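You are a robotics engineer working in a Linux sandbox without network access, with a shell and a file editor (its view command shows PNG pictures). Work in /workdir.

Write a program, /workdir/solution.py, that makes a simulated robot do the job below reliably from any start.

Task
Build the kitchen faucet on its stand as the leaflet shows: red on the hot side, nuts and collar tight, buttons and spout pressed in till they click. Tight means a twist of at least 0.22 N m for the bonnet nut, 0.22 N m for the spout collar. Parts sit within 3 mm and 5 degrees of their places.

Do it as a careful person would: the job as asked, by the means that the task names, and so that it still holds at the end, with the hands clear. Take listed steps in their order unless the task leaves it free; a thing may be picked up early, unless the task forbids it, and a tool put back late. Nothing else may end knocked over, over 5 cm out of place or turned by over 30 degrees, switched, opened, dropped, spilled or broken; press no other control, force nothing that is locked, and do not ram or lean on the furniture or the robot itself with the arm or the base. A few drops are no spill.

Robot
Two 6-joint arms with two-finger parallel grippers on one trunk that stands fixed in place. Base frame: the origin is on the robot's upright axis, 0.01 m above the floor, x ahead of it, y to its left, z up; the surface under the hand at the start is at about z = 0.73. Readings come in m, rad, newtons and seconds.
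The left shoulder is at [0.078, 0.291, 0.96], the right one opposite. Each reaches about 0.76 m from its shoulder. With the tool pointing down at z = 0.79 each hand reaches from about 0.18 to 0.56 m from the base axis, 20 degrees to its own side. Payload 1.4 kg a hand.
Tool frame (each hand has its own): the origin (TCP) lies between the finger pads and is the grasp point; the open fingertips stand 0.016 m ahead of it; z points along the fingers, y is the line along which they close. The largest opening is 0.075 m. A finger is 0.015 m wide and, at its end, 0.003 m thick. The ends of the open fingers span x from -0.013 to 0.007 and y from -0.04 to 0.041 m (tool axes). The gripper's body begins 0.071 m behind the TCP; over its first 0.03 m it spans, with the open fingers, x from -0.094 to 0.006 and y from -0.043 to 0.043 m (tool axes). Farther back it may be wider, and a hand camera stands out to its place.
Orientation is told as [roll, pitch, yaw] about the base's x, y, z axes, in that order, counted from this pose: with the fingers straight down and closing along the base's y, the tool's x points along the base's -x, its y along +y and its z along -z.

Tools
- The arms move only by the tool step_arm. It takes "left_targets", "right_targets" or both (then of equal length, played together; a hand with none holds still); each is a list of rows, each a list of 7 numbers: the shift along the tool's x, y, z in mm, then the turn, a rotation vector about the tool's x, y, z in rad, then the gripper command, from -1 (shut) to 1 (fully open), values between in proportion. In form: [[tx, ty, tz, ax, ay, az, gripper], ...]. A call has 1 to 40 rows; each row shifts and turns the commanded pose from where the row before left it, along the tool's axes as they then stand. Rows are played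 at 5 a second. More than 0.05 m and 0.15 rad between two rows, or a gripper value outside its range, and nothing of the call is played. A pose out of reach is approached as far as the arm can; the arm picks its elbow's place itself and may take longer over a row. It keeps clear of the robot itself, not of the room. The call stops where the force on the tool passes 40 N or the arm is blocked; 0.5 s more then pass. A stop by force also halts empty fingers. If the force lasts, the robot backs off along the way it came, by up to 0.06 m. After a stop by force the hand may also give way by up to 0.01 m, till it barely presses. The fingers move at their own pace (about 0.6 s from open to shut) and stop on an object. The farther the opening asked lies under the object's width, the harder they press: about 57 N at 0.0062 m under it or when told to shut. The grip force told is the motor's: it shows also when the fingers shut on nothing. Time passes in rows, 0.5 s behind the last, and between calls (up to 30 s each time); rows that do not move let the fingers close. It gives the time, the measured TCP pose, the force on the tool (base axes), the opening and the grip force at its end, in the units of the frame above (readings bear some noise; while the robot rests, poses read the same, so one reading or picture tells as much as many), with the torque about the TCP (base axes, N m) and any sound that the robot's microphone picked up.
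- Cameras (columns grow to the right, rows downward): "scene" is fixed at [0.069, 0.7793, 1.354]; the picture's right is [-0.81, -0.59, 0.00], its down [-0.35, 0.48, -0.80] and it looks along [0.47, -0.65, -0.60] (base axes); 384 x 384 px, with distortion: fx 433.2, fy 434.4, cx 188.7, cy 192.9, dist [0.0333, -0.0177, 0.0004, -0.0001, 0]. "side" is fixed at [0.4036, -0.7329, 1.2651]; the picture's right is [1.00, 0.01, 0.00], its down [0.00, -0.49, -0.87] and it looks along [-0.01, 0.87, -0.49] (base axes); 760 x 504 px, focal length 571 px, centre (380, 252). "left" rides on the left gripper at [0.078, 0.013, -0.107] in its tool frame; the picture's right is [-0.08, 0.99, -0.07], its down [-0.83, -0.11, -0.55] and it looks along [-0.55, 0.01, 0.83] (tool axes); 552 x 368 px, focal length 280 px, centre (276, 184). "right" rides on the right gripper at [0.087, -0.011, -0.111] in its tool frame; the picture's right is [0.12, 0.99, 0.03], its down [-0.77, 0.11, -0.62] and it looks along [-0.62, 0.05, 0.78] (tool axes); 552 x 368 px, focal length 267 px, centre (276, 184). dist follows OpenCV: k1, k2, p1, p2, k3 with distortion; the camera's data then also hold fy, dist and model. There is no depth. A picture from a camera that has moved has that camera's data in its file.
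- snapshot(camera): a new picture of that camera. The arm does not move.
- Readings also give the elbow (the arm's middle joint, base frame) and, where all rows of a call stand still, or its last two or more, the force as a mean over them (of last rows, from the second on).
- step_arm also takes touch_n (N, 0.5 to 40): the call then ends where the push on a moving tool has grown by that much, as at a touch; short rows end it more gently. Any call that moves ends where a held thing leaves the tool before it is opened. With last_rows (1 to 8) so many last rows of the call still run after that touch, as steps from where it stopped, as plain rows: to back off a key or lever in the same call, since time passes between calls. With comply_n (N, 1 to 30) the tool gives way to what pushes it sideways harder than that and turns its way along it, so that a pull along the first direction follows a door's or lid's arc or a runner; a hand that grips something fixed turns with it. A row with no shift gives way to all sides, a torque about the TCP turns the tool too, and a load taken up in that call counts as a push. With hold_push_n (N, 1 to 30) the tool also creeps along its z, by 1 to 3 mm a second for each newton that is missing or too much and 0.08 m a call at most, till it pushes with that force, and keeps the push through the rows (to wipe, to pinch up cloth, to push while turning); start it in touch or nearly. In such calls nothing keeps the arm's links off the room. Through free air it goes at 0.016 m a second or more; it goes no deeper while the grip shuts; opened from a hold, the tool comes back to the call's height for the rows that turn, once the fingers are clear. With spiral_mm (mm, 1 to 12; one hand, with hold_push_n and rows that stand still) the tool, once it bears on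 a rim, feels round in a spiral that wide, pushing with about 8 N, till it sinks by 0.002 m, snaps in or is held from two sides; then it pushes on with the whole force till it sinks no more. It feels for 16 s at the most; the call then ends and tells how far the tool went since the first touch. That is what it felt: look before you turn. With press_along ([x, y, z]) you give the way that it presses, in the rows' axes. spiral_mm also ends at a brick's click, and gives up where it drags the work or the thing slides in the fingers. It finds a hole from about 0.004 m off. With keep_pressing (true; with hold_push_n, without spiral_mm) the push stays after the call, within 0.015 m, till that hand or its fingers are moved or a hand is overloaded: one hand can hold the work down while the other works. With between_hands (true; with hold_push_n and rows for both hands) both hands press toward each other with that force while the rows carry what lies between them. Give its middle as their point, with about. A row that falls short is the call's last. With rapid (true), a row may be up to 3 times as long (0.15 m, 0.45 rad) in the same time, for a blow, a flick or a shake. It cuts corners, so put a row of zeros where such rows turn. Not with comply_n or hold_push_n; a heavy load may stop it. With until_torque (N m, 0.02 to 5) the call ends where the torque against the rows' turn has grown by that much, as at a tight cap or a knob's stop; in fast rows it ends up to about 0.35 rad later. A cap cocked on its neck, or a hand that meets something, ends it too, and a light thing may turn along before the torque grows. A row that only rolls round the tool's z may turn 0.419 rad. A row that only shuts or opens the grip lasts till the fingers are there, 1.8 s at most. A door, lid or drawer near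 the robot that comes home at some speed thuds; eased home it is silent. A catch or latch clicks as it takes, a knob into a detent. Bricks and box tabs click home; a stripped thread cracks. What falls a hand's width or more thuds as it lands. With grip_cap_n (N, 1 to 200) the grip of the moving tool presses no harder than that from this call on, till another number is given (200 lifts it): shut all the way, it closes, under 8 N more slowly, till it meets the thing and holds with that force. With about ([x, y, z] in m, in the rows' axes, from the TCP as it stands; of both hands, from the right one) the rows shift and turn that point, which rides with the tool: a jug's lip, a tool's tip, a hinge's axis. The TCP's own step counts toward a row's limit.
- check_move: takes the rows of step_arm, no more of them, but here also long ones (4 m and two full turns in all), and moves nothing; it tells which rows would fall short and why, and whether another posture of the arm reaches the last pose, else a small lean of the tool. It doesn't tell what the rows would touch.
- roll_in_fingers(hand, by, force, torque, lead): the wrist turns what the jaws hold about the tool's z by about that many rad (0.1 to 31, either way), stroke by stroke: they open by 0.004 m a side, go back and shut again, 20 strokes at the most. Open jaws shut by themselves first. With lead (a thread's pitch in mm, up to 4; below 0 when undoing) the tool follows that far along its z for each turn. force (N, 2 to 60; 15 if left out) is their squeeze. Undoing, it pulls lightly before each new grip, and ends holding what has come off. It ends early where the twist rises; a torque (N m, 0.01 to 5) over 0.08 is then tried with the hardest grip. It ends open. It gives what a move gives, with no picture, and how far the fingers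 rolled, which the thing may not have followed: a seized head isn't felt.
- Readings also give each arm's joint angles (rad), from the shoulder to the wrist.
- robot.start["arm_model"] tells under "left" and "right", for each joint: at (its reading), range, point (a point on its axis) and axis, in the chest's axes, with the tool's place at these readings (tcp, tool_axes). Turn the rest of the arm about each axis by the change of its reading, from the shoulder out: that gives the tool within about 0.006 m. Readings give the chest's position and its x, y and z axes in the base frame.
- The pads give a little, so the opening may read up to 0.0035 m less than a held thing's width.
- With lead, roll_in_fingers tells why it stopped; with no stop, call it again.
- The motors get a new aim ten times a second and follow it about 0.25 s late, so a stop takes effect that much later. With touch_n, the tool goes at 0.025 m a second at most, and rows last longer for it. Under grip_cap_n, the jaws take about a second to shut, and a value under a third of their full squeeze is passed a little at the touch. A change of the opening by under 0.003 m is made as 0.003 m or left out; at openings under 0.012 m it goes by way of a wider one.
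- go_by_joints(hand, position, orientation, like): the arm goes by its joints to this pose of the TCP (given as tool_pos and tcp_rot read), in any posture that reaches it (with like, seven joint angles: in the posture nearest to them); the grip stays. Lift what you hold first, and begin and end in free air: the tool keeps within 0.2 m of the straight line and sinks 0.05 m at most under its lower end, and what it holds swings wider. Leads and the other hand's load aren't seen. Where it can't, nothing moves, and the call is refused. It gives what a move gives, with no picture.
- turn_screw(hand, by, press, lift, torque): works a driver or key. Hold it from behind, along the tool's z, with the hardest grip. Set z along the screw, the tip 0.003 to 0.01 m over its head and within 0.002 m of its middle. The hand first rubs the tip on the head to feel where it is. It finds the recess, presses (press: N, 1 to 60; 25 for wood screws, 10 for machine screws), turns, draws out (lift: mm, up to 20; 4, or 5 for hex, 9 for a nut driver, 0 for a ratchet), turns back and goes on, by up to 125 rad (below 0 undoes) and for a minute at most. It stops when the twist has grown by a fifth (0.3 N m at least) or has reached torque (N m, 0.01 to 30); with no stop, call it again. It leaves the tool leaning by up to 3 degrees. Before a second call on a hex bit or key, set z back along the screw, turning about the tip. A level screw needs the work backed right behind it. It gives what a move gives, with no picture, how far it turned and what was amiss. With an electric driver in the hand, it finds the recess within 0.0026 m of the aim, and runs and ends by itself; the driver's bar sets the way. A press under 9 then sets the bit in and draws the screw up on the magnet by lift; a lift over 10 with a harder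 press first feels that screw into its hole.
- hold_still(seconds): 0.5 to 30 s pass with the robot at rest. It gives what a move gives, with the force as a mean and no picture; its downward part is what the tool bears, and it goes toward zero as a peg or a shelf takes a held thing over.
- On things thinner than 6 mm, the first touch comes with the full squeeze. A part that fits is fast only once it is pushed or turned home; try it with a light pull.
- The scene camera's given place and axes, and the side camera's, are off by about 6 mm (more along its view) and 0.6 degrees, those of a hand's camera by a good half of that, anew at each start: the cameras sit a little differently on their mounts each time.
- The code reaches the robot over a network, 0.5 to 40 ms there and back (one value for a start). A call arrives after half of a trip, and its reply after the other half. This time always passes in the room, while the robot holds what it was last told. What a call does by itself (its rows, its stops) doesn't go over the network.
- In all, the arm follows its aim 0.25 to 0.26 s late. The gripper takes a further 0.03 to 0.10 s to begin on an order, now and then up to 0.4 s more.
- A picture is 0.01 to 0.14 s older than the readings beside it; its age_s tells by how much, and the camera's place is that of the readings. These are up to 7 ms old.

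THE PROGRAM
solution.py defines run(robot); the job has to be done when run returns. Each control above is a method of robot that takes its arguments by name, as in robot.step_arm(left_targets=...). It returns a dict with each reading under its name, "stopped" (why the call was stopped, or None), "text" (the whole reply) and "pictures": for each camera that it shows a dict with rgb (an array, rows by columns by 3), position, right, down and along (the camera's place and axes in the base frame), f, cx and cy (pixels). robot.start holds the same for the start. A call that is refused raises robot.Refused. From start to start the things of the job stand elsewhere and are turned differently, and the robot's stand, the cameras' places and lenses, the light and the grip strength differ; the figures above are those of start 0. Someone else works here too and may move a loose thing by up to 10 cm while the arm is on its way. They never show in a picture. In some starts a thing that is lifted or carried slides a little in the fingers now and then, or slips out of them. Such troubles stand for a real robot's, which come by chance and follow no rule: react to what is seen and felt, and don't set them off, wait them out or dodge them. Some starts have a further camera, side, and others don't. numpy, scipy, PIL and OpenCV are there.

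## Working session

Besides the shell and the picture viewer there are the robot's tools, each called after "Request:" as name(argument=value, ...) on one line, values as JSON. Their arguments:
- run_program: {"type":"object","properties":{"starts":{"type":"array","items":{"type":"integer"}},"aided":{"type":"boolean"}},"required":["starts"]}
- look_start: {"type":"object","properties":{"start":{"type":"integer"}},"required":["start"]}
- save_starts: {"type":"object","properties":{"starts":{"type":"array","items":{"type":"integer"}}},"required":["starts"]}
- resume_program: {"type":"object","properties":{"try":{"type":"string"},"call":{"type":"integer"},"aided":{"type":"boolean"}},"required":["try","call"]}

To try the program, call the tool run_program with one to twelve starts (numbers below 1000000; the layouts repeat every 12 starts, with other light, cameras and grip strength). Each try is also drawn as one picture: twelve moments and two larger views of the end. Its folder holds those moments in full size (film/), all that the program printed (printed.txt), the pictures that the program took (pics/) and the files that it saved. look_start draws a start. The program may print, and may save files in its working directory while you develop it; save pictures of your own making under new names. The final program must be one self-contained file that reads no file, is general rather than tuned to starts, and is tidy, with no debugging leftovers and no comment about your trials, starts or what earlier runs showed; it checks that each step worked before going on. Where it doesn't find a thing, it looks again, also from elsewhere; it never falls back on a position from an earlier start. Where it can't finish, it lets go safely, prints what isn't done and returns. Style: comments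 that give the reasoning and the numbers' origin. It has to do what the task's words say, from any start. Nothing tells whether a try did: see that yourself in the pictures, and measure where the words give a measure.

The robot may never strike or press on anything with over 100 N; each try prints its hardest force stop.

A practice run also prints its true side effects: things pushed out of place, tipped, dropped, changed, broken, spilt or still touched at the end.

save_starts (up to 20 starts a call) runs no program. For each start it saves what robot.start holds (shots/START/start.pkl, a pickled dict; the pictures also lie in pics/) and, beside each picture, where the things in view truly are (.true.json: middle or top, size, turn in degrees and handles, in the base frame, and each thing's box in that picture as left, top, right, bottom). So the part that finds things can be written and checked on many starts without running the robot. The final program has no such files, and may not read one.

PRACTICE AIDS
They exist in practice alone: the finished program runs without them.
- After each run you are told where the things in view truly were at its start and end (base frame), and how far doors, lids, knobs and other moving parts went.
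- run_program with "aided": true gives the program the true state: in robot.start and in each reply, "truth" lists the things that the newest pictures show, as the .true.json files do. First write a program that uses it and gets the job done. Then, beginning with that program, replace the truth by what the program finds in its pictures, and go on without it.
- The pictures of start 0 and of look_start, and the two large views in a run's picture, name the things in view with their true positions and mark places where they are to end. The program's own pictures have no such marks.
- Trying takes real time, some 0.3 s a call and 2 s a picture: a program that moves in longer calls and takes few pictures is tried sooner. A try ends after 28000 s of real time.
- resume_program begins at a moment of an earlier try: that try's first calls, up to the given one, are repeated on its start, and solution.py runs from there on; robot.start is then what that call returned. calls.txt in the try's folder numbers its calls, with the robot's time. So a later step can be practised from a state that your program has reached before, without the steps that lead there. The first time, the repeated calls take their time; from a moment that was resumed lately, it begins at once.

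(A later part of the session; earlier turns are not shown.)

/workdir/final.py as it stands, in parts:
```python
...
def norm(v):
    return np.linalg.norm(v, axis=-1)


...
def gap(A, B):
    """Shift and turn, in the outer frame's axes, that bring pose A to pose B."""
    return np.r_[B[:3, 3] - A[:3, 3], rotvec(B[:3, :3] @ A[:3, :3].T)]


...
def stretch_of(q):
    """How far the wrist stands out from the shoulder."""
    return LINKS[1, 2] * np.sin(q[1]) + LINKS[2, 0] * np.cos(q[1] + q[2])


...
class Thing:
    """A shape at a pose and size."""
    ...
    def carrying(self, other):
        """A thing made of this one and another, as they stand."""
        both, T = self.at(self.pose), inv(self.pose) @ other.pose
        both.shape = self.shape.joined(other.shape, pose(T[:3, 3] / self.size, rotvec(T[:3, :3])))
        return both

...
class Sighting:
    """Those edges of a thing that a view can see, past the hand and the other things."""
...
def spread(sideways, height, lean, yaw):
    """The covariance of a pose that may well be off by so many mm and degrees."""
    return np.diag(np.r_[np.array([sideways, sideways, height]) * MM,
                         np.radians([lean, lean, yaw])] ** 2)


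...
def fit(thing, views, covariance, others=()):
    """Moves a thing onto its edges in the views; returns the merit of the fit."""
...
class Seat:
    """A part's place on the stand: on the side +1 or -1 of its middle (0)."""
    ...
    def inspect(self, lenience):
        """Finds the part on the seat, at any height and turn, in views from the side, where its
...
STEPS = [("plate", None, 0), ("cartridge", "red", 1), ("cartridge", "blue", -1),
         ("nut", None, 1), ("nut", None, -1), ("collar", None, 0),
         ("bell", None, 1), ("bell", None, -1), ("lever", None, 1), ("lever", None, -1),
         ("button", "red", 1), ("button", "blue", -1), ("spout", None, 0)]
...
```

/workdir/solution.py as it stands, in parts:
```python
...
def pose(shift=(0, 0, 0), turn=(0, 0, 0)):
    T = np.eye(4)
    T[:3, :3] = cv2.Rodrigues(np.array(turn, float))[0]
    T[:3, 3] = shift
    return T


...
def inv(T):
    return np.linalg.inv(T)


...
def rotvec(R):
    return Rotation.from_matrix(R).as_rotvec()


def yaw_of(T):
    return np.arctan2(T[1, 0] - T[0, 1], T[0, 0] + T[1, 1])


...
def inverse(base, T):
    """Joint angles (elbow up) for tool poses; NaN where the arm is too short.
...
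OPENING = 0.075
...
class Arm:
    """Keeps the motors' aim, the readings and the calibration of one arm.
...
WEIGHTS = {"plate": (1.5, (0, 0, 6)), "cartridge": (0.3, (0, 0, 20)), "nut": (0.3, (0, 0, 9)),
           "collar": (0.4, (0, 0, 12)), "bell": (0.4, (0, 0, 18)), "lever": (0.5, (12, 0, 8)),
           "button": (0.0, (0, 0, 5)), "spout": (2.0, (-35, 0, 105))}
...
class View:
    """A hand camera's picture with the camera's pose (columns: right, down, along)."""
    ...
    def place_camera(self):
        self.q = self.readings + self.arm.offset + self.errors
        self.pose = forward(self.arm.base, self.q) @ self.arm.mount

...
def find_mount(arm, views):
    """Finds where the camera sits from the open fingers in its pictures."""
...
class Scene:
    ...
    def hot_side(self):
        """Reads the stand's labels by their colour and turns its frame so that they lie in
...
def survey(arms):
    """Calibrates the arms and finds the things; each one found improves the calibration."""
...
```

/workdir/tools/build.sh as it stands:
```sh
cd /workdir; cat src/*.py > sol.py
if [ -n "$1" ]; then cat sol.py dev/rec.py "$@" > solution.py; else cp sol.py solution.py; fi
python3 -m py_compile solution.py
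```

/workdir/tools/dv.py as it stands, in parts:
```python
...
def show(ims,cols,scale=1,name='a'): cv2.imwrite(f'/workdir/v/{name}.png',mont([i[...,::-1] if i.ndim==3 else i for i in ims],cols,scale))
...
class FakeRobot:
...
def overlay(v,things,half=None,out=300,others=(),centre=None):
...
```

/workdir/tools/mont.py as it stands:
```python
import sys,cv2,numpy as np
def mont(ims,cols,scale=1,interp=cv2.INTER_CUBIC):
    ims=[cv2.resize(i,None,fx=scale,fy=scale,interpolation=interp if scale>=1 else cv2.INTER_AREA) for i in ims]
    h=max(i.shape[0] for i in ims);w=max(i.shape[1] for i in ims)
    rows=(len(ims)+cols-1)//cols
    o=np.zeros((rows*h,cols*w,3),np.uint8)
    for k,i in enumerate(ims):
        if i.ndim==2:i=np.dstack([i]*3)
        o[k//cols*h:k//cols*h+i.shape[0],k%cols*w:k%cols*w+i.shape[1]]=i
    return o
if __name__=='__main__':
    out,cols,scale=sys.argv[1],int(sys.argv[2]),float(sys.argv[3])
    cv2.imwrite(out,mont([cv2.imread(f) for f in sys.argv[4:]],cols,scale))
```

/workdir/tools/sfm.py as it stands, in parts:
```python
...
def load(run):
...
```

```bash
cd /workdir; cat src/75_move.py; cat dev/rec.py
```

```text
# ---------------------------------------------------------------------------------------------
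# Moving through free air, and looking
# ---------------------------------------------------------------------------------------------

BERTH = 0.028  # m that a travelling arm keeps from things, since it trails and cuts corners


def thinned(points, spacing):
    return points[np.unique((points / spacing).round(), axis=0, return_index=True)[1]]


def room_along(scene, arm, path):
    """The clearance of the arm and its load at each posture."""
    hand = thinned(hand_skin(arm, round(max(arm.width, (arm.jaws + 1) * OPENING / 2) / MM)), 0.015)
    if arm.load:
        hand = np.r_[hand, apply(arm.hold, thinned(arm.load.shape.skin, 0.01) * arm.load.size)]
    points = np.hstack([limb_points(arm, path), carried_by(forward(arm.base, path), hand)])
    floor = scene.table + scene.headroom
    return np.minimum(scene.clearance(points), points[..., 2].min(axis=1) - floor)


def bulk_of(arm):
    """An arm as a thing, which the other arm has to keep clear of."""
    frames, bulk = chain(arm.base, arm.q), Thing("fingers", np.eye(4), 1)
    limbs = Shape().box(-60, 60, -60, 60, 0, 320).box(-60, 310, -65, 65, -40, 125)
    bulk.shape = Shape()
    bulk.shape.solids = [limb.placed(frame) for limb, frame in zip(limbs.solids, frames[1:])] \
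        + [Shape().box(-60, 110, -60, 60, -120, 50).solids[0].placed(frames[3])] \
        + [Solid(apply(frames[6], corners)) for corners in hand_pieces(arm, arm.width)]
    return bulk


def raised(arm, q, height):
    """A posture with the hand that much higher: straight up as far as the arm can, and on
    from there with the shoulder."""
    heights = np.linspace(height, 0, 9)
    above = inverse(arm.base, np.array([lifted(forward(arm.base, q), h) for h in heights]))
    k = np.argmax(np.r_[arm.slack(above[:-1]) > 0.04, True])
    return above[k] + np.eye(6)[1] * (height - heights[k]) / jacobian(arm.base, above[k])[2, 1]


def withdrawn(arm, q, distance):
    """A posture with the hand that far back along its fingers, or else that much higher."""
    back = inverse(arm.base, forward(arm.base, q) @ pose(-UP * distance))
    return back if arm.slack(back) > 0 else raised(arm, q, distance)


def travel(scene, arm, goal):
    """Goes to a posture by the shortest way that keeps clear, rising or drawing in on it."""
    for other in scene.arms:
        if not (other is arm or other.load or other.parked or goal is arm.parking):
            travel(scene, other, other.parking)
    if not (arm.aim_known and arm.load):
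        arm.fix_aim()
    ends, arm.trim = (arm.q, goal), np.zeros(6)
    stops = []
    for q in ends:
        drawn_in = np.r_[q[0], arm.parking[1:4], q[4:]]
        stops += [q] + [raised(arm, q, h) for h in (0.03, 0.07, 0.12, 0.2)] + [drawn_in]
        stops += [(stops[-3] + drawn_in) / 2, drawn_in - [0, 0.1, 0.45, -0.4, 0, 0],
                  withdrawn(arm, q, 0.12)]
    last = len(stops) // 2

    @cache
    def leg(a, b):
        count = int(3 * arm.rows(np.linspace(stops[a], stops[b], 4)).sum()) + 2
        return np.linspace(stops[a], stops[b], count)[1:] if a != b else np.zeros((0, 6))

    @cache
    def spare(a, b):
        """Close to its ends a way need only gain clearance."""
        if a == b:
            return 0.0
        tips = forward(arm.base, leg(a, b))[:, :3, 3]
        need = np.min([room - 2 * MM + 0.15 * np.maximum(norm(tips - tip) - 0.04, 0)
                       for room, tip in zip(end_rooms, end_tips)], axis=0)
        return min((room_along(scene, arm, leg(a, b)) - np.minimum(need, BERTH)).min(),
                   arm.slack(leg(a, b)).min() - min(arm.slack(ends[0]), 0), 0.0)

    end_rooms = room_along(scene, arm, np.array(ends))
    end_tips = forward(arm.base, np.array(ends))[:, :3, 3]
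    ways = [((0, a), (a, b), (b, last)) for a in range(last) for b in range(last, len(stops))]
    # Someone may have moved a thing into the way, so a long one should lie high.
    low = forward(arm.base, np.array(stops))[:, 2, 3] < scene.table + 0.095
    low = 12 * low * (norm(np.diff(end_tips[:, :2], axis=0)) > 0.06)
    ways.sort(key=lambda way: sum(len(leg(a, b)) + 6 * (a != b) for a, b in way)
              + low[list(way[1])].sum())
    for short in (0, 4 * MM, 10 * MM):
        for way in ways:
            if all(spare(*way[k]) >= -short for k in (0, 2, 1)):
                dbg('   travel', arm.side, way, short, end_rooms * 1000)
                return arm.follow(*[leg(a, b) for a, b in way if a != b])
    raise Trouble(f"there is no clear way for the {arm.side} arm")


def viewpoints(scene, spot, count, slope, across):
    """(arm, posture) pairs from which empty hands see a spot from different sides, at about so
    many degrees from straight down, and as nearly across a direction as they can."""
    found = []
    sides, slopes, rolls, stretches = (v.ravel() for v in np.meshgrid(
        np.arange(12) * np.pi / 6, np.radians(slope + np.array([-15, 0, 15])),
        np.arange(16) * np.pi / 8, (1, 1.25, 1.6)))
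    # The spot is put 15 degrees above the picture's middle and 17 aside, clear of the fingers.
    cameras = spin(2, sides) @ spin(1, slopes + np.pi) @ spin(2, rolls)
    cameras[:, :3, 3] = spot - cameras[:, :3, 2] * 0.23 * stretches[:, None]
    eyes, cameras = cameras[:, :3, 3], cameras @ spin(1, 0.3) @ spin(0, -0.26)
    hidden = {tuple(eye): any(thing.hides(spot + 0.06 * unit(eye - spot)[None], eye, 5 * MM)[0]
                              for thing in scene.things) for eye in np.unique(eyes, axis=0)}
    arms = [arm for arm in scene.arms if not arm.load]
    postures = np.array([inverse(arm.base, cameras @ inv(arm.mount)) for arm in arms])
    costs = np.array([strain(arm, cameras @ inv(arm.mount)) + 0.3 * np.nan_to_num(norm(q - arm.q))
                      for arm, q in zip(arms, postures)])
    costs += 2 * stretches + 8 * (slopes - np.radians(slope)) ** 2
    costs += [5 * hidden[tuple(eye)] + 10 * (unit(eye - spot) @ across) ** 2 for eye in eyes]
    while len(found) < count and np.isfinite(costs.min()):
        a, k = np.unravel_index(costs.argmin(), costs.shape)
        costs[a, k] = np.inf
        if room_along(scene, arms[a], postures[a, k:k + 1])[0] > BERTH:
            found.append((arms[a], postures[a, k]))
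            costs += 6 * np.exp(-(norm(unit(eyes - spot) - unit(eyes[k] - spot)) / 0.4) ** 2)
            costs[a] -= 0.5
    return sorted(found, key=lambda each: (each[0].side, each[1][5]))


def look_at(scene, spot, count, slope, across=(0, 0, 0)):
    views = []
    for arm, posture in viewpoints(scene, spot, count, slope, across):
        with suppress(Trouble):
            travel(scene, arm, posture)
            if arm.width > 0.02:
                arm.set_grip(4 * MM)
            views.append(arm.look())
        if not arm.parked and any(other.load for other in scene.arms):
            travel(scene, arm, arm.parking)
    return views


def seek_out(scene, views, area, rounds):
    """Adds views of an area to the list till the missing things are found there."""
    visited = [(9, 9)]
    for left in range(rounds, -1, -1):
        spots = scene.find(views, area) if views else [np.mean(area, axis=0)]
        spots = [spot for spot in spots if norm(np.array(visited) - spot).min() > 0.06]
        if not (scene.missing and left and spots):
            return
        dbg('SEARCH', scene.missing, spots[0] * 1000)
        visited.append(spots[0])
        new = look_at(scene, np.r_[spots[0], scene.table + 0.02], 3, slope=28)
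        with suppress(Trouble):  # without common marks the readings have to do
            register(scene.arms, scene.views, new)
        views += new


# Tool poses for the first sweep, as (reach, height, tilt, yaw, roll): above all that stands on
# the table, and as unlike each other as can be, which is what calibration needs.
SWEEP = [(0.29, 0.96, -0.15, 0.0, 0.2), (0.43, 1.0, 0.3, 1.3, 0.0), (0.33, 0.98, 0.25, -0.3, -0.25),
         (0.43, 1.0, 0.2, -1.3, 0.1), (0.29, 0.96, -0.1, 0.5, -0.1), (0.45, 1.0, 0.3, 0.0, 0.15)]


def sweep(arms, first):
    """Each hand in turn takes pictures all over its side of the table."""
    def go(arm, q):
        arm.follow(np.linspace(arm.q, q, 12)[1:])

    views = []
    for arm in arms:
        arm.fix_aim()
    go(arms[0], arms[0].parking)
    for arm in arms[::-1]:
        own = []
        for k, bearing in enumerate(np.linspace(-0.75, 1.7, 15) * np.sign(arm.parking[0])):
            reach, height, tilt, yaw, roll = SWEEP[(first + k) % len(SWEEP)]
            arm.set_grip(OPENING if k < 3 else 4 * MM, wait=False)  # shut fingers hide less
            go(arm, inverse(arm.base, pose(arm.foot * [1, 1, 0], UP * bearing)
                            @ pose([reach, 0, height], [0, -tilt, 0]) @ spin(0, roll)
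                            @ spin(2, yaw) @ FINGERS_DOWN))
            own.append(arm.look())
        go(arm, arm.parking)
        find_mount(arm, own[:3])
        views += own
    for view in views:
        view.place_camera()
    return views


# ---- development only
import pickle, time, traceback, base64, zlib
np.set_printoptions(precision=1,suppress=True,linewidth=200)
LOG=[];_T0=time.time();_F=[];STATES={}
def dbg(*a):
    if not _F: _F.append(open('dbg.txt','w'))
    print(' '.join(' '.join(map(str,(len(LOG)-1,)+a)).split()).replace('[ ','['),file=_F[0],flush=True)
def note(view,*things):
    LOG[view.call][3]['pose']=view.pose.copy()
    LOG[view.call][3].setdefault('things',[]).extend((t.kind,t.pose.copy(),t.size,t.colour,list(getattr(t.shape,'added',[]))) for t in things)
class Rec:
    def __init__(s,r): s._r=r;s.start=r.start;s.Refused=r.Refused;s._add('start',{},r.start)
    def _add(s,n,kw,r):
        d=dict(r);d['pictures']={c:{**p,'rgb':cv2.imencode('.png',p['rgb'])[1].tobytes()} for c,p in r.get('pictures',{}).items()}
        LOG.append([n,kw,d,{}])
        ex=[l for l in r['text'].split('\n') if not l.startswith(('time','left_','right_','chest','left joints','right joints','taken','stops so far'))]
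        if ex: dbg('   >>',n,ex)
    def __getattr__(s,n):
        def f(**kw):
            r=getattr(s._r,n)(**kw);s._add(n,kw,r);return r
        return f
_look=Arm.look;_play=Arm.play
def _look2(self,*a,**k):
    v=_look(self,*a,**k);LOG[-1][3].update(side=self.side,q=v.q.copy(),errors=self.errors.copy(),mount=self.mount.copy(),width=v.width,aim=self.aim.copy(),motors=self.motors.copy(),pose=v.pose.copy());v.call=len(LOG)-1;return v
def _play2(self,aims,**k):
    m=self.motors.copy()
    try: _play(self,aims,**k)
    finally: LOG[-1][3].update(side=self.side,before=m,aims=np.array(aims),after=self.motors.copy(),load=self.load and self.load.kind,by=traceback.extract_stack()[-2].name)
Arm.look=_look2;Arm.play=_play2
def truth(part):
    "truth of the same kind nearest to the part: xy mm, foot over table, yaw, tilt"
    table=min(t['foot_top_z'][0] for e in LOG for t in e[2].get('truth') or [{'foot_top_z':[9]}])
    for e in LOG[::-1]:
        if e[0]=='snapshot':
            c=[t for t in e[2].get('truth') or [] if t['name'].endswith(part.kind)]
            if not c:return None
            t=min(c,key=lambda t:norm(t['centre']-part.place));return 'T',round(t['centre'][0]*1000),round(t['centre'][1]*1000),round((t['foot_top_z'][0]-table)*1000),t['yaw'],t['tilt']
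def keep(scene,**more):
    "state for a resumed try"
    tt=lambda t:(t.kind,t.pose,t.size,t.colour,list(getattr(t.shape,'added',[])))
    STATES[len(LOG)-1]=pickle.dumps(dict(arms=[{**{k:getattr(a,k) for k in('errors','mount','hold','jaws','aim')},'load':a.load and tt(a.load)} for a in scene.arms],things=[tt(t) for t in scene.things],robot=[f.points for f in scene.robot],tall=[f.points for f in scene.tall_things],bare=scene.table_spots[:,:2].astype('f2'),wanted=dict(scene.wanted),last_seen=[tt(t) for t in scene.last_seen.values()],plain={k:v for k,v in vars(scene).items() if np.isscalar(v)},more=more))
    dbg('STATE',more)
def mkthing(k,P,size,c,added):
    t=Thing(k,P,size,c)
    for kk,T in added:t.shape=t.shape.joined(SHAPES[kk],T)
    return t
_joined=Shape.joined
def _joined2(self,o,T):
    b=_joined(self,o,T);b.added=list(getattr(self,'added',[]))+[([k for k in SHAPES if SHAPES[k] is o][0],T)];return b
Shape.joined=_joined2
def restore(robot,blob):
    d=pickle.loads(blob);arms=[Arm(robot,h) for h in('left','right')]
    for a,s in zip(arms,d['arms']):
        vars(a).update(s);a.load=a.load and mkthing(*a.load);a.jaws=s.get('grip',a.jaws);a.grip=None
    S=Scene.__new__(Scene);vars(S).update(d['plain']);S.arms=arms;S.views=[];S.things=[mkthing(*t) for t in d['things']];S.stand=S.things[0];S.fitted=[Thing(k,S.stand.pose@pose(T[:3,3]*S.size,rotvec(T[:3,:3])),S.size) for k,T in d['things'][0][4]];S.robot=[Solid(p) for p in d.get('robot') or d['fixtures']];S.tall_things=[Solid(p) for p in d.get('tall',[])];S.table_spots=np.c_[d['bare'][:,:2].astype(float),np.full(len(d['bare']),S.table)];S.failed_tools=[];S.last_seen={(t[0],t[3]):mkthing(*t) for t in d.get('last_seen',[])};S.wanted=Counter(d.get('wanted') or [s[:2] for s in STEPS[d['more'].get('n',0):]])
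    return S,d['more']
job=run
def run(robot):
    import threading,_thread
    dog=threading.Timer(6000,_thread.interrupt_main);dog.daemon=True;dog.start()
    try: main(Rec(robot))
    except BaseException: dbg(traceback.format_exc());print(traceback.format_exc()[-80:])
    finally: dog.cancel();dbg('real s',round(time.time()-_T0));pickle.dump(LOG,open('log.pkl','wb'));pickle.dump(STATES,open('states.pkl','wb'))
```

Request:
save_starts(starts=[138,144])

```text
shots/138: start.pkl, pics/000_scene.true.json, pics/000_right.true.json, pics/000_left.true.json, pics/000_side.true.json
shots/144: start.pkl, pics/000_scene.true.json, pics/000_right.true.json, pics/000_left.true.json, pics/000_side.true.json
```

```bash
cd /workdir; cat src/55_calib.py; sed -n 1,140p src/60_find.py; ls /tmp/*.py | tr '\n' ' '
```

```text
# ---------------------------------------------------------------------------------------------
# Calibration: the readings are degrees off, the parts' clearances are half a millimetre
# ---------------------------------------------------------------------------------------------

ARM_DOUBT = np.array([10, 15, 15, 50, 50, 50, 8, 15, 12, 6, 4]) * 1e-3  # rad and m: Arm.errors
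READING_DOUBT = np.array([1.5, 1.0, 1.0, 1.3, 1.3, 1.5]) * 1e-3   # rad, one coarse reading
TABLE = 0.735  # the table's height as the task gives it, to within about 0.01 m


def find_mount(arm, views):
    """Finds where the camera sits from the open fingers in its pictures."""
    fingers, seen = Thing("fingers", np.eye(4), 1.0), [copy(view) for view in views]
    for view in seen:
        view.pose, view.free = arm.mount, np.pad(np.ones_like(view.free)[2:-2, 2:-2], 2)
    K = carried(-arm.mount[:3, 3])
    if fit(fingers, seen, K @ spread(3, 4, 0.2, 0.2) @ K.T) < 0.4:
        raise Trouble(f"the {arm.side} camera does not show its fingers")
    arm.mount = inv(fingers.pose) @ arm.mount


def matched_rays(views, old=0):
    """Sight lines to the same spot from two views, not both among the first old ones:
    (view, ray, other view, ray) arrays."""
    pairs = []
    for i, j in combinations([k for k, view in enumerate(views) if view.marks], 2):
        if j < old:
            continue
        (ray_a, mark_a, spot_a), (ray_b, mark_b, spot_b) = views[i].marks, views[j].marks
        # Six degrees of error in both views part the two spots by less than 0.12 m.
        near = cdist(spot_a, spot_b) < 0.12
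        if near.any(axis=1).sum() < 30:
            continue
        unlike = np.where(near, 1 - mark_a @ mark_b.T, 0.3)
        best = unlike.argmin(axis=1)
        first, second = np.partition(unlike, 1, axis=1)[:, :2].T
        mutual = unlike.argmin(axis=0)[best] == np.arange(len(best))
        a = np.flatnonzero(mutual & (first < 0.6 * second) & (first < 0.1))
        if len(a) < 14:
            continue
        A, B = ray_a[a], ray_b[best[a]]
        agree = cv2.findHomography(A[:, :2] / A[:, 2:], B[:, :2] / B[:, 2:], cv2.RANSAC, 0.03)[1]
        if agree is not None and agree.sum() >= 12:
            keep = np.flatnonzero(agree)[:: 1 + int(agree.sum()) // 120]
            pairs.append((np.full(len(keep), i), A[keep], np.full(len(keep), j), B[keep]))
    if not pairs:
        raise Trouble("the pictures of the table have nothing in common")
    return [np.concatenate(column) for column in zip(*pairs)]


class Adjustment:
    """Least squares over the joints' offsets, each view's own small error and further unknowns."""

    def __init__(self, arms, views, further=()):
        self.arms, self.views = arms, views
        self.starts = np.cumsum([0] + [len(each.errors) for each in arms + views])
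        self.first = self.starts[-1]  # index of the first further unknown
        self.doubt = np.r_[np.tile(ARM_DOUBT, len(arms)), np.tile(READING_DOUBT, len(views)),
                           further]

    def link(self, k):
        """The shift and turn of the k-th view's camera with each unknown."""
        view, link = self.views[k], np.zeros((6, len(self.doubt)))
        arm, own = self.starts[[self.arms.index(view.arm), len(self.arms) + k]]
        link[:, arm:arm + 6] = link[:, own:own + 6] = jacobian(view.arm.base, view.q, view.eye)
        link[:, arm + 6:arm + 8] = carried(view.eye - view.arm.foot)[:, 3:5]
        link[:3, arm + 8:arm + 11] = np.eye(3)
        return link

    def step(self, H, g, settled=0):
        """Solves normal equations for all but the first settled unknowns and moves the cameras;
        returns the further unknowns' step."""
        so_far, step = np.zeros((2, len(g)))
        so_far[:self.first] = np.concatenate([each.errors for each in self.arms + self.views])
        H, g = H + np.diag(self.doubt ** -2), g - so_far / self.doubt ** 2
        step[settled:] = np.linalg.solve(H[settled:, settled:], g[settled:])
        for each, change in zip(self.arms + self.views, np.split(step, self.starts[1:])):
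            each.errors = each.errors + change
        for view in self.views:
            view.place_camera()
        return step[self.first:]

    def meeting(self, rays, allowed):
        """Normal equations that make matched sight lines meet, to within allowed pixels."""
        first, ray_a, second, ray_b = rays
        poses, allowed = np.array([view.pose for view in self.views]), allowed / self.views[0].f
        a = np.einsum("nij,nj->ni", poses[first, :3, :3], ray_a)
        b = np.einsum("nij,nj->ni", poses[second, :3, :3], ray_b)
        between = poses[second, :3, 3] - poses[first, :3, 3]
        length = norm(np.cross(between, a + b)) / 2
        miss = (between * np.cross(a, b)).sum(axis=1) / length
        weight = 1 / (1 + (miss / (2 * allowed)) ** 2) / (1.5 * allowed)
        slopes = np.c_[-np.cross(a, b), np.cross(a, np.cross(b, between)), np.cross(a, b),
                       np.cross(b, np.cross(between, a))] * (weight / length)[:, None]
        at = np.c_[6 * first[:, None] + np.arange(6), 6 * second[:, None] + np.arange(6)]
        J = sparse.csr_matrix((slopes.ravel(), at.ravel(), np.arange(len(at) + 1) * 12),
                              shape=(len(at), 6 * len(poses)))
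        link = np.vstack([self.link(k) for k in range(len(poses))])
        return link.T @ ((J.T @ J) @ link), -link.T @ (J.T @ (miss * weight))


def calibrate(arms, views, rays):
    """A first calibration, from the wood's grain and whatever else two views share."""
    adjustment = Adjustment(arms, views)
    for allowed in np.r_[np.geomspace(25, 0.7, 14), [0.7] * 3]:
        adjustment.step(*adjustment.meeting(rays, allowed))


def register(arms, old, new):
    """Makes new views agree with calibrated ones."""
    rays, adjustment = matched_rays(old + new, len(old)), Adjustment(arms, old + new)
    settled = adjustment.starts[len(arms) + len(old)]
    adjustment.doubt[settled:] *= 3
    for allowed in (8, 5, 3, 2, 1.3, 1, 0.7, 0.7):
        adjustment.step(*adjustment.meeting(rays, allowed), settled)


# ---------------------------------------------------------------------------------------------
# Finding the things on the table
# ---------------------------------------------------------------------------------------------

class Plan:
    """The table seen from above: views projected onto a level plane and averaged, which
    leaves sharp only what lies at that plane's height."""

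    def __init__(self, views, low, high, known=(), cell=1.25 * MM):
        self.views, self.low, self.cell = views, np.array(low), cell
        self.pictures = [view.weighted(known) for view in views]
        self.edge_maps = {}
        self.shape = tuple(np.ceil((np.array(high) - low) / cell).astype(int))

    def spot(self, index):
        return self.low + np.array(index) * self.cell

    def spots_every(self, step):
        return self.spot(np.dstack(np.indices(self.shape))[::step, ::step])

    def mean(self, height, feature):
        """Near and steep views count most."""
        weights = np.zeros(self.shape + (1,), np.float32)
        total = weights * feature(np.zeros((8, 8, 3), np.float32))[0, 0]
        for view, picture in zip(self.views, self.pictures):
            ahead = view.eye[:2] + 0.3 * view.pose[:2, 2] - self.low
            a, b = np.clip((ahead + [[-0.33], [0.33]]) / self.cell, 0, self.shape).astype(int)
            if (b - a).min() < 8:
                continue
            K = np.array([[view.f, 0, view.centre[0]], [0, view.f, view.centre[1]], [0, 0, 1]])
            M = K @ view.pose[:3, :3].T @ np.c_[[0, self.cell, 0], [self.cell, 0, 0],
                                               np.r_[self.spot(a), height] - view.eye]
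            flat = cv2.warpPerspective(picture, M, (b - a)[::-1].tolist(),
                                       flags=cv2.INTER_LINEAR | cv2.WARP_INVERSE_MAP)
            found = feature(np.ascontiguousarray(flat[..., :3])) * flat[..., 3:]
            total[a[0]:b[0], a[1]:b[1]] += found
            weights[a[0]:b[0], a[1]:b[1]] += flat[..., 3:]
        return total / (weights + 0.05), weights[..., 0]

    def edges(self, height):
        if height not in self.edge_maps:
            self.edge_maps[height] = self.mean(height, edge_field)[0]
        return self.edge_maps[height]

    def match(self, height, points, angles):
        """How well an outline (points, and the angles of their normals) about each cell lies
        on edges. Straight grain averages out."""
        n = int(norm(points).max() / self.cell) + 3
        cells = np.stack(np.mgrid[-n:n + 1, -n:n + 1], axis=-1)
        near = np.exp(-norm(cells[:, :, None] - points / self.cell) ** 2)
        return sum(cv2.filter2D(self.edges(height)[..., k], -1, near @ wave(2 * angles))
                   for k, wave in enumerate((np.cos, np.sin))) / near.sum()

    def rings(self, height, radius):
        a = np.arange(90) * np.pi / 45
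        return self.match(height, radius * np.c_[np.cos(a), np.sin(a)], a)

    def squares(self, height, half):
        along, sides = np.tile(np.linspace(-1, 1, 30), 4), np.repeat(np.arange(4) * np.pi / 2, 30)
        return np.max([self.match(height, half * np.c_[np.cos(a) - along * np.sin(a),
                                                       np.sin(a) + along * np.cos(a)], a)
                       for a in sides + np.radians(np.arange(0, 90, 7.5))[:, None]], axis=0)

    def patches(self, height, hue):
        """By how much a spot of a button's size has more of a hue than what is round it."""
        mean, weights = self.mean(height, lambda tones: (tones @ np.float32(hue))[..., None])
        spot, around = (cv2.GaussianBlur(mean[..., 0] * (weights + 0.05), (0, 0), r / self.cell)
                        / (cv2.GaussianBlur(weights, (0, 0), r / self.cell) + 1e-3)
                        for r in (4 * MM, 14 * MM))
        return (spot - around) * weights / (weights + 0.05)

    def clutter(self, height):
        """How rich in edges each spot is."""
        mean = self.mean(height, lambda tones: norm(edge_field(tones))[..., None] ** 2)[0]
        return cv2.GaussianBlur(mean, (0, 0), 0.012 / self.cell)

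    def summits(self, score, count):
        index = np.argwhere((score == ndimage.maximum_filter(score, 15)) & (score > 0.02))
        return self.spot(index[np.argsort(-score[tuple(index.T)])[:count]])

    def rows_of_three(self, score, pitch):
        """The middles and yaws, best first, of three summits in a row."""
        score, found = ndimage.maximum_filter(score, 7) + 0.2 * score, []
        yaws = np.radians(np.arange(-90, 90, 0.5))
        ways = np.c_[-np.sin(yaws), np.cos(yaws)] * pitch
        for spot in self.summits(score, 12):
            three = [ndimage.map_coordinates(score, (spot + s * ways - self.low).T / self.cell,
                                             order=1) for s in (-1, 0, 1)]
            merit = np.min(three, axis=0) + np.mean(three, axis=0)
            found.append((merit.max(), spot, [yaws[merit.argmax()]]))
        return [each[1:] for each in sorted(found, key=lambda each: -each[0])]


TABLE_AREA = (-0.1, -1.0), (0.9, 1.0)  # all that the hands can reach, and a little more


def table_height(views):
    """The height at which the views agree best on the wood's grain."""
    def grain(tones):
        grey = tones[..., 1]
        return np.clip(grey - cv2.blur(grey, (7, 7)), -0.01, 0.01)[..., None]

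    plan, heights = Plan(views, *TABLE_AREA, cell=2 * MM), TABLE + np.arange(-24, 25, 3) * MM
    sharp = []
    for height in heights:
        mean, weights = plan.mean(height, grain)
        sharp.append(np.average(mean[..., 0] ** 2, weights=weights ** 2))
    top = np.maximum(np.array(sharp) - np.sort(sharp)[-4], 0)
    return np.average(heights, weights=top)


# The circles (radius, height over the table; mm) by which each kind stands out from above.
RINGS = {"stand": [(15, 70), (10, 70)], "plate": [(15.3, 24)], "nut": [(19.1, 18), (7.7, 18)],
         "collar": [(17.8, 26), (10.2, 26), (21.4, 18)], "lever": [(16.9, 16), (5.2, 16), (19, 9)],
         "bell": [(20.8, 33), (8.1, 33), (24.2, 29)], "strip": [(10.7, 9)]}
# The turn after which a part looks the same; the others are round.
PERIODS = {"cartridge": np.pi, "lever": 2 * np.pi, "spout": 2 * np.pi, "plate": np.pi}
REST = 12  # mm, the height of the two rests under the plate
# The merit that a fit must have: between that of the thing itself and that of its look-alikes.
LEAST_MERIT = {"stand": 0.4, "plate": 0.53, "strip": 0.5, "nut": 0.52, "button": 0.45,
               "collar": 0.41, "lever": 0.39, "bell": 0.36, "spout": 0.32, "cartridge": 0.33}


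def yaws_of(kind):
    """The turns to try; a fit finds its way from the nearest."""
    return np.arange(0, PERIODS.get(kind, 0.01), 0.2 if kind == "cartridge" else 0.1)


def has_colour(thing, views, others):
    """Whether much of its body has more of its hue than the wood; its top may only shine."""
    heights = (2, 6, 10) if thing.kind == "button" else (12, 24, 36)
    body = np.array([thing.point(*point) for point in product((-5, 0, 5), (-5, 0, 5), heights)])
    return any((view.hues(seen, thing.colour) > 0.1).sum() > 0.3 * len(seen)
               for view in views for seen in [body[view.sees(body, others)]])


class Scene:
    """What is known of the table and the things on it."""

    def __init__(self, arms, views):
/tmp/a.py /tmp/b.py /tmp/blob.py /tmp/c.py /tmp/c1.py /tmp/c2.py /tmp/c3.py /tmp/cal.py /tmp/cal2.py /tmp/cq.py /tmp/cq2.py /tmp/cq3.py /tmp/d.py /tmp/dr.py /tmp/dr2.py /tmp/e.py /tmp/e1.py /tmp/e2.py /tmp/e3.py /tmp/e4.py /tmp/e5.py /tmp/e6.py /tmp/e7.py /tmp/f.py /tmp/fb.py /tmp/fb2.py /tmp/fb3.py /tmp/fd.py /tmp/fe.py /tmp/g.py /tmp/h.py /tmp/hc.py /tmp/hm.py /tmp/j.py /tmp/ln.py /tmp/m.py /tmp/mkblob.py /tmp/mkd.py /tmp/mv.py /tmp/ov.py /tmp/p.py /tmp/pl.py /tmp/pr.py /tmp/pr2.py /tmp/rest.py /tmp/sh.py /tmp/sl.py /tmp/sp.py /tmp/sp1.py /tmp/sp2.py /tmp/srch.py /tmp/st.py /tmp/sv.py /tmp/tw.py /tmp/u1.py /tmp/v.py /tmp/v2.py /tmp/v3.py /tmp/w.py /tmp/wr.py 
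```

```bash
cd /workdir; cp solution.py /tmp/keep_solution.py; tools/build.sh; cp /tmp/keep_solution.py solution.py
cat >> tools/dv.py <<'E'
import json,os
def rawpic(run,n):
    f=glob.glob(f'/workdir/runs/{run}/pics/{n:03d}_*.png')[0];d=json.load(open(f[:-3]+'json'));d['rgb']=cv2.imread(f)[...,::-1];return f.split('_')[-1][:-4],d
def picnums(run): return sorted(int(f.split('_')[0]) for f in os.listdir(f'/workdir/runs/{run}/pics') if f.endswith('png') and not f.startswith('000'))
def rawview(run,n,arms,width):
    "a view of an unlogged run, with the readings worked out from the camera's data"
    side,d=rawpic(run,n);a=[a for a in arms if a.side==side][0]
    C=pose(d['position'],rotvec(np.column_stack([d['right'],d['down'],d['along']])))
    a.told=C@inv(a.raw_mount);a.motors=inverse(pose(a.foot),a.told);a.aim=a.motors.copy();a.width=width
    v=View(d,a);v.call=n;return v
def rawscene(run,start):
    f=f'/tmp/raw_{run}.pkl'
    if os.path.exists(f):return pickle.load(open(f,'rb'))
    st=pickle.load(open(f'/workdir/shots/{start}/start.pkl','rb'));arms=[Arm(FakeRobot(st),h) for h in('left','right')]
    for a in arms:
        d=st['pictures'][a.side];a.raw_mount=inv(a.told)@pose(d['position'],rotvec(np.column_stack([d['right'],d['down'],d['along']])))
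    def sw(arms,first):
        V=[rawview(run,n,arms,OPENING if k%15<3 else .004) for k,n in enumerate(picnums(run)[:30])]
        find_mount(V[0].arm,V[:3]);find_mount(V[15].arm,V[15:18])
        for v in V:v.place_camera()
        return V
    sol.sweep=sw;sol.seek_out=lambda*a:0
    S=survey(arms);S.hot=S.hot_side()
    for v in S.views:
        for k in('tones','gradients','free'):vars(v).pop(k,0)
    pickle.dump(S,open(f,'wb'));return S
E
cat > /tmp/r1.py <<'E'
from dv import *
run=sys.argv[1];S=rawscene(run,int(run.split('start')[1]))
print(S.size,S.table,S.stand.place*1000,np.degrees(yaw_of(S.stand.pose)),S.hot)
for a in S.arms:print(a.side,a.errors*1000)
for t in S.things:print(t,t.middle*1000 if t.kind in WEIGHTS else t.place*1000)
E
(./py /tmp/r1.py 056_start144 > /tmp/o1.txt 2>&1 & ./py /tmp/r1.py 056_start138 > /tmp/o2.txt 2>&1; wait); tail -n 22 /tmp/o1.txt /tmp/o2.txt; python3 -c "
import json
for t in json.load(open('shots/144/pics/000_scene.true.json'))['things'] if 0 else []: print(t)"; head -c 600 shots/144/pics/000_scene.true.json
```

```text
==> /tmp/o1.txt <==
  found blue cartridge 1.41 [532.5 474.5 738.8]
  tried 
labels -1 1 [array([21., 25., 28.], dtype=float32), array([30., 17., 17.], dtype=float32), array([2., 2., 2.], dtype=float32), array([3., 3., 3.], dtype=float32)]
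0.9920219569497163 0.7367868971579287 [481.3 143.1 736.8] 7.454289469153788 1
left [ -6.8  -0.9  -5.9 -14.3  26.  -19.6  -0.8   1.9   0.1  -2.1   2.3]
right [  6.8  -6.5 -20.3  -6.1 -23.8 -42.9   3.    4.8   0.6   2.2  -2.3]
stand [481.3 143.1 736.8]
strip [562.9 388.4 736.8]
plate [595.4 141.5 754.6]
nut [392.1 132.  745.7]
blue button [491.3 431.7 741.7]
red button [537.1 294.2 741.7]
spout [ 649.3 -222.4  840.9]
lever [380.8 -64.6 744.7]
bell [ 403.5 -260.8  754.6]
lever [360.   73.3 744.7]
collar [412.8 360.4 748.7]
bell [552.9 -75.7 754.6]
red cartridge [323.2 411.  756.6]
blue cartridge [530.8 473.  756.6]
rest [481.3 143.1 736.8]
block [ 653.7 -256.9  736.8]

==> /tmp/o2.txt <==
  tried 
labels -1 1 [array([14., 20., 23.], dtype=float32), array([24., 12., 12.], dtype=float32), array([6., 4., 3.], dtype=float32), array([4., 4., 2.], dtype=float32)]
0.9314594509618721 0.7446923991182605 [472.8 187.1 744.7] -4.1193210394713855 1
left [ -4.5   3.5  -7.9   5.4   2.9 -78.4  -0.4  -4.1  -9.8  -3.3   6.4]
right [ -0.   -1.6 -38.7 130.6 -14.6 -14.4   8.5   0.5  10.8   3.4  -6.4]
stand [472.8 187.1 744.7]
strip [603.5 413.  744.7]
nut [345.  336.9 753.1]
plate [591.9 183.5 761.5]
bell [398.2   3.9 761.5]
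blue button [267.9 358.6 749.3]
red button [542.9 124.8 749.3]
nut [494.9 347.3 753.1]
bell [581.9  -6.4 761.5]
spout [ 565.3 -206.3  842.5]
lever [ 435.9 -273.4  752.1]
lever [519.6 -99.1 752.1]
collar [616.1 559.8 755.9]
red cartridge [488.6 538.5 763.3]
blue cartridge [344.4 609.2 763.3]
rest [472.8 187.1 744.7]
block [ 563.  -238.8  744.7]
{"time_s": 0.0, "things": [{"name": "deck plate", "centre": [0.591, 0.14, 0.748], "size": [0.261, 0.058, 0.012], "yaw": -79.0, "tilt": 0, "foot_top_z": [0.742, 0.754], "box": [248, 156, 288, 227]}, {"name": "hot cartridge", "centre": [0.318, 0.411, 0.761], "size": [0.02, 0.029, 0.061], "yaw": 73.0, "tilt": 0, "foot_top_z": [0.73, 0.791], "box": [179, 112, 187, 129]}, {"name": "trim bell", "centre": [0.548, -0.078, 0.747], "size": [0.051, 0.051, 0.033], "yaw": -118.0, "tilt": 0, "foot_top_z": [0.73, 0.763], "box": [235, 239, 258, 265]}, {"name": "faucet lever", "centre": [0.342, 0.079, 0.738], 
```

```bash
cd /workdir; sed -n 140,215p src/60_find.py; cat > /tmp/r2.py <<'E'
from dv import *
run='056_start138';S=rawscene(run,138)
def build(S,upto):
    for k,c,y in STEPS[:upto]:
        seat=Seat(S,k,c,y*S.hot);S.stand.shape=S.stand.carrying(Thing(k,seat.pose,S.size,c)).shape
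build(S,8)
seat=Seat(S,'lever',None,S.hot);ims=[]
sol.note=lambda*a:0;sol.truth=lambda*a:''
for n in picnums(run):
    if n<843:continue
    v=rawview(run,n,S.arms,.004)
    if norm(v.eye-seat.pose[:3,3])<.21:continue
    sol.look_at=lambda*a,**k:[v];seat.part=Thing('lever',seat.pose,S.size);p=v.pose.copy()
    st=copy(S.stand);m=fit(st,[v],spread(3,2.5,.6,.4),[seat.part]);print(n,round(m,2),gap(S.stand.pose,st.pose)*1000,end=' ')
    try:seat.inspect(.8)
    except Trouble as e:print(e)
    if len(ims)<4:ims+=[overlay(v,[S.stand,seat.part],out=600),overlay(v,[seat.part,S.stand],out=600)]
show(ims,2)
E
./py /tmp/r2.py
```

```text
    def __init__(self, arms, views):
        self.arms, self.views, self.things, self.fitted = arms, views, [], []
        self.size = 0.97  # kits come some percent smaller than the measured one
        self.rays = matched_rays(views)
        calibrate(arms, views, self.rays)
        self.table = table_height(views)
        # The shelf and the arms' feet, as wide as check_move finds them.
        robot = Shape().box(-150, 177, -447, 447, 795, 872)
        for arm in arms:
            robot.turned([(74, 860), (74, 1050)], *arm.foot[:2] / MM)
        self.robot, self.tall_things = robot.solids, []
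        self.stand = self.table_spots = None
        self.wanted = Counter([("strip", None)] + [step[:2] for step in STEPS])
        self.last_seen, self.failed_tools = {}, []
        self.find_stand()

    def guesses(self, plan, kind, colour=None):
        """Spots that look like the thing from above, each with the yaws worth trying."""
        mm = MM * self.size
        if colour:
            score = plan.patches(self.table + (9 if kind == "button" else 20) * mm, HUES[colour])
        elif kind == "spout":  # by the block that it stands in
            score = plan.squares(self.table + 26 * mm, 30 * mm)
        else:
            each = [plan.rings(self.table + h * mm, r * mm) for r, h in RINGS[kind]]
            score = (np.mean(each, axis=0) + np.min(each, axis=0)) / 2
        if kind in ("stand", "plate"):
            return plan.rows_of_three(score, PITCH * mm)[:2]
        if kind == "strip":
            return [((a + b) / 2, [-np.arctan2(*(a - b))])
                    for a, b in combinations(plan.summits(score, 8), 2)
                    if abs(norm(a - b) - 60 * mm) < 5 * mm]
        return [(spot, yaws_of(kind)) for spot in plan.summits(score, 3 if kind == "spout" else 7)]

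    def fallen_guesses(self, plan, thing):
        """How a thing might lie at each spot where there is something unknown."""
        spots = plan.summits(plan.clutter(self.table + 0.015), 60)
        spots = np.insert(spots, 2, self.table, axis=1)
        spots = spots[self.clearance(spots[:, None] + 5 * MM * UP, thing) > 0.008]
        yaws = np.arange(0, 2 * np.pi, min(0.01 / thing.shape.radius, 0.26))
        for spot, lie in product(spots[:6], LIES[thing.kind]):
            ways = [thing.laid(turn @ lie, spot) for turn in spin(2, yaws)]
            views = self.best_views(ways[0], plan.views, 3)
            for _ in range(2):  # then with its other end first
                way = likeliest_about(ways, views, self.things, 0.012 + 0.3 * thing.shape.radius)
                ways = [other for other in ways if norm(gap(way.pose, other.pose)[3:]) > 2.5]
                if any(view.sees(way.marks, self.things).mean() > 0.7 for view in views):
                    yield way

    def best_views(self, thing, views, count):
        """The nearest views that show most of a thing."""
        near = sorted([view for view in views if view.shows(thing.marks).any()],
                      key=lambda view: norm(view.eye - thing.place))[:2 * count]
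        worth = [len(seen) / seen.most / norm(view.eye - thing.place) ** 2
                 for view in near for seen in [Sighting(thing, view, self.things)]]
        return [near[k] for k in np.argsort(worth)[::-1][:count] if worth[k] > 0.3 * max(worth)]

    def find_stand(self):
        """The views still disagree by millimetres, so each judges by itself. The stand's long
        edges then make the calibration good enough for the small things."""
        tried = []
        for (spot, yaws), size in product(self.guesses(Plan(self.views, *TABLE_AREA), "stand"),
                                          (0.94, 0.97, 1.0)):
            stand = Thing("stand", pose([*spot, self.table], UP * yaws[0]), size)
            merits = [fit(copy(stand), [view], spread(3, 3, 0.3, 0.7))
                      for view in self.best_views(stand, self.views, 6)]
            tried.append((np.mean(merits + [0]), stand))
        self.stand = max(tried, key=FIRST)[1]
        self.things, self.size = [self.stand], self.stand.size
        self.adjust(seek=(5, 3, 2))
        views = self.best_views(self.stand, self.views, 6)
        dbg('  stand', [round(t[0], 2) for t in tried], merit_of([Sighting(self.stand, view) for view in views]))
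        if merit_of([Sighting(self.stand, view) for view in views]) < LEAST_MERIT["stand"]:
            raise Trouble("the stand is not to be seen")

    def judge(self, ways, views):
843 0.52 [0.9 1.5 0.1 4.4 6.  2.2] SIDE 0.49 [  0.8   0.    1.7 -82.   -7.3 -71.5] 
878 0.53 [0.6 0.9 0.6 3.  7.2 0.5] SIDE 0.47 [  0.3  -0.2   1.5 -83.3 -21.5 -79.5] 
897 0.54 [0.4 1.5 0.6 4.4 6.9 1.9] SIDE 0.46 [  0.7  -0.1   1.3 -73.8 -13.5 -80.8] 
929 0.53 [0.5 0.8 0.8 3.  7.5 0.1] SIDE 0.49 [  0.3  -0.3   1.5 -75.6 -12.6 -84.3] 
951 0.53 [0.4 1.  0.8 3.7 9.1 0.3] SIDE 0.47 [  0.1  -0.2   1.6 -86.4 -30.7 -92.6] 
971 0.53 [0.6 0.7 0.6 3.6 6.5 1. ] SIDE 0.46 [  0.5  -0.2   1.6 -84.9 -21.5 -94.6] 
1004 0.53 [0.5 0.9 0.7 3.5 7.1 0.6] SIDE 0.47 [  0.3  -0.2   1.5 -81.4 -22.6  -9.3] 
1035 0.53 [0.3 1.4 0.6 3.4 7.6 1.4] SIDE 0.47 [  0.5  -0.1   1.6 -82.4  -0.8 -78.4] 
1069 0.54 [0.4 1.1 0.9 3.6 7.4 1.4] SIDE 0.46 [  0.3  -0.1   1.7 -87.9 -23.4 -94.8] 
1103 0.53 [0.3 1.3 0.7 3.9 7.6 1.6] SIDE 0.49 [  0.4  -0.3   1.6 -86.8 -17.5 -97.5] 
1123 0.53 [ 0.3  0.5  0.6  2.8  6.5 -0.6] SIDE 0.47 [  0.4  -0.3   1.7 -88.7 -15.1 -98.4] 
1166 0.54 [0.5 0.8 0.5 3.5 7.1 0.6] SIDE 0.48 [  0.5  -0.3   1.7 -87.7 -17.7 -94.9] 
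```

View /workdir/v/a.png

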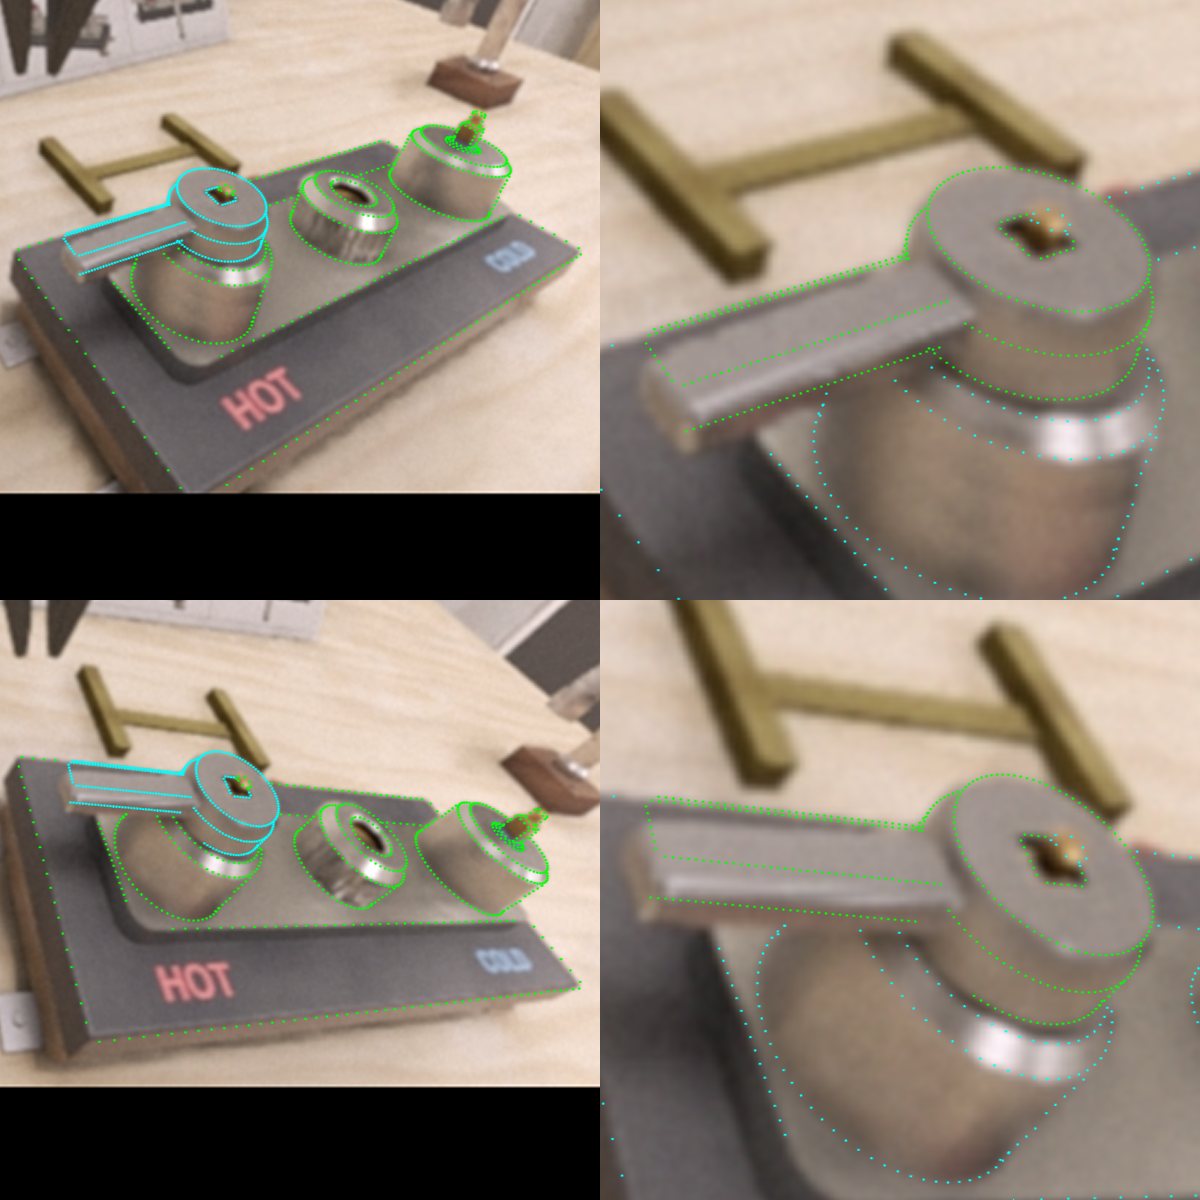

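```bash
cd /workdir; cat >> tools/dv.py <<'E'
def build(S,upto):
    for k,c,y in STEPS[:upto]:
        seat=Seat(S,k,c,y*S.hot);S.stand.shape=S.stand.carrying(Thing(k,seat.pose,S.size,c)).shape
E
cat > /tmp/r3.py <<'E'
from dv import *
run='056_start144';S=rawscene(run,144)
build(S,12);ims=[]
for n in [888,907,912,916,922,930,933,938,951,967,977]:
    v=rawview(run,n,S.arms,.016);
    st=copy(S.stand);m=fit(st,[v],spread(3,2.5,.6,.4));print(n,round(m,2),gap(S.stand.pose,st.pose)*1000,len(Sighting(st,v)),v.q*57.3,stretch_of(v.q).round(3))
    if n in(907,922,933,938):
        ims+=[overlay(v,[S.stand],out=640,half=276,centre=v.centre)[100:540],overlay(v,[st],out=640,half=276,centre=v.centre)[100:540]]
show(ims,2)
E
./py /tmp/r3.py
```

```text
888 0.59 [-0.1 -2.3  1.1 -2.7 10.4 -4.1] 1659 [-23.5  26.2   3.7 -54.8  -1.5  26.9] 0.329
907 0.47 [ 1.8  6.8  3.7  5.5 -1.6  4.1] 1097 [ 40.4  44.1  -5.6 -94.8  17.4  13.4] 0.376
912 0.46 [ 1.4  6.9  2.8  5.1 -0.2  4.1] 1085 [ 41.   44.3  -5.5 -95.6  15.   11.4] 0.375
916 0.37 [1.  3.1 4.6 0.1 5.8 3.5] 1052 [ 42.2  44.2  -5.  -97.1   9.7   8.4] 0.374
922 0.37 [ 1.4  3.2  4.8  0.1 -3.4  5.8] 1090 [ 44.3  44.   -3.7 -99.6   0.9   3.4] 0.37
930 0.37 [-0.9  3.6  4.9 -2.6  5.7 -2.5] 1116 [ 46.9  44.   -3.9 -98.6 -10.3  -3.1] 0.371
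933 0.5 [-0.6 -2.   0.4  0.1  7.4 -6.2] 979 [  9.8  20.9  -0.4 -33.  -27.7 -33.5] 0.324
938 0.49 [-0.9 -0.8 -0.  -0.4  6.3  1.1] 2038 [ -1.8   0.8  51.5 -93.7 -17.9  12.3] 0.153
951 0.44 [-0.4  7.1  3.6  8.4 10.7  2.3] 919 [ 50.   45.8  -8.9 -91.4 -24.  -12.3] 0.385
967 0.5 [ 1.   4.4  2.5  1.6  7.  -3.4] 1607 [ 51.8  47.7 -15.  -78.7 -16.9 -23.9] 0.401
977 0.51 [1.7 4.1 4.6 6.6 9.9 1.8] 1037 [ 50.   51.9 -32.4 -63.4 -12.1 -15.7] 0.439
```

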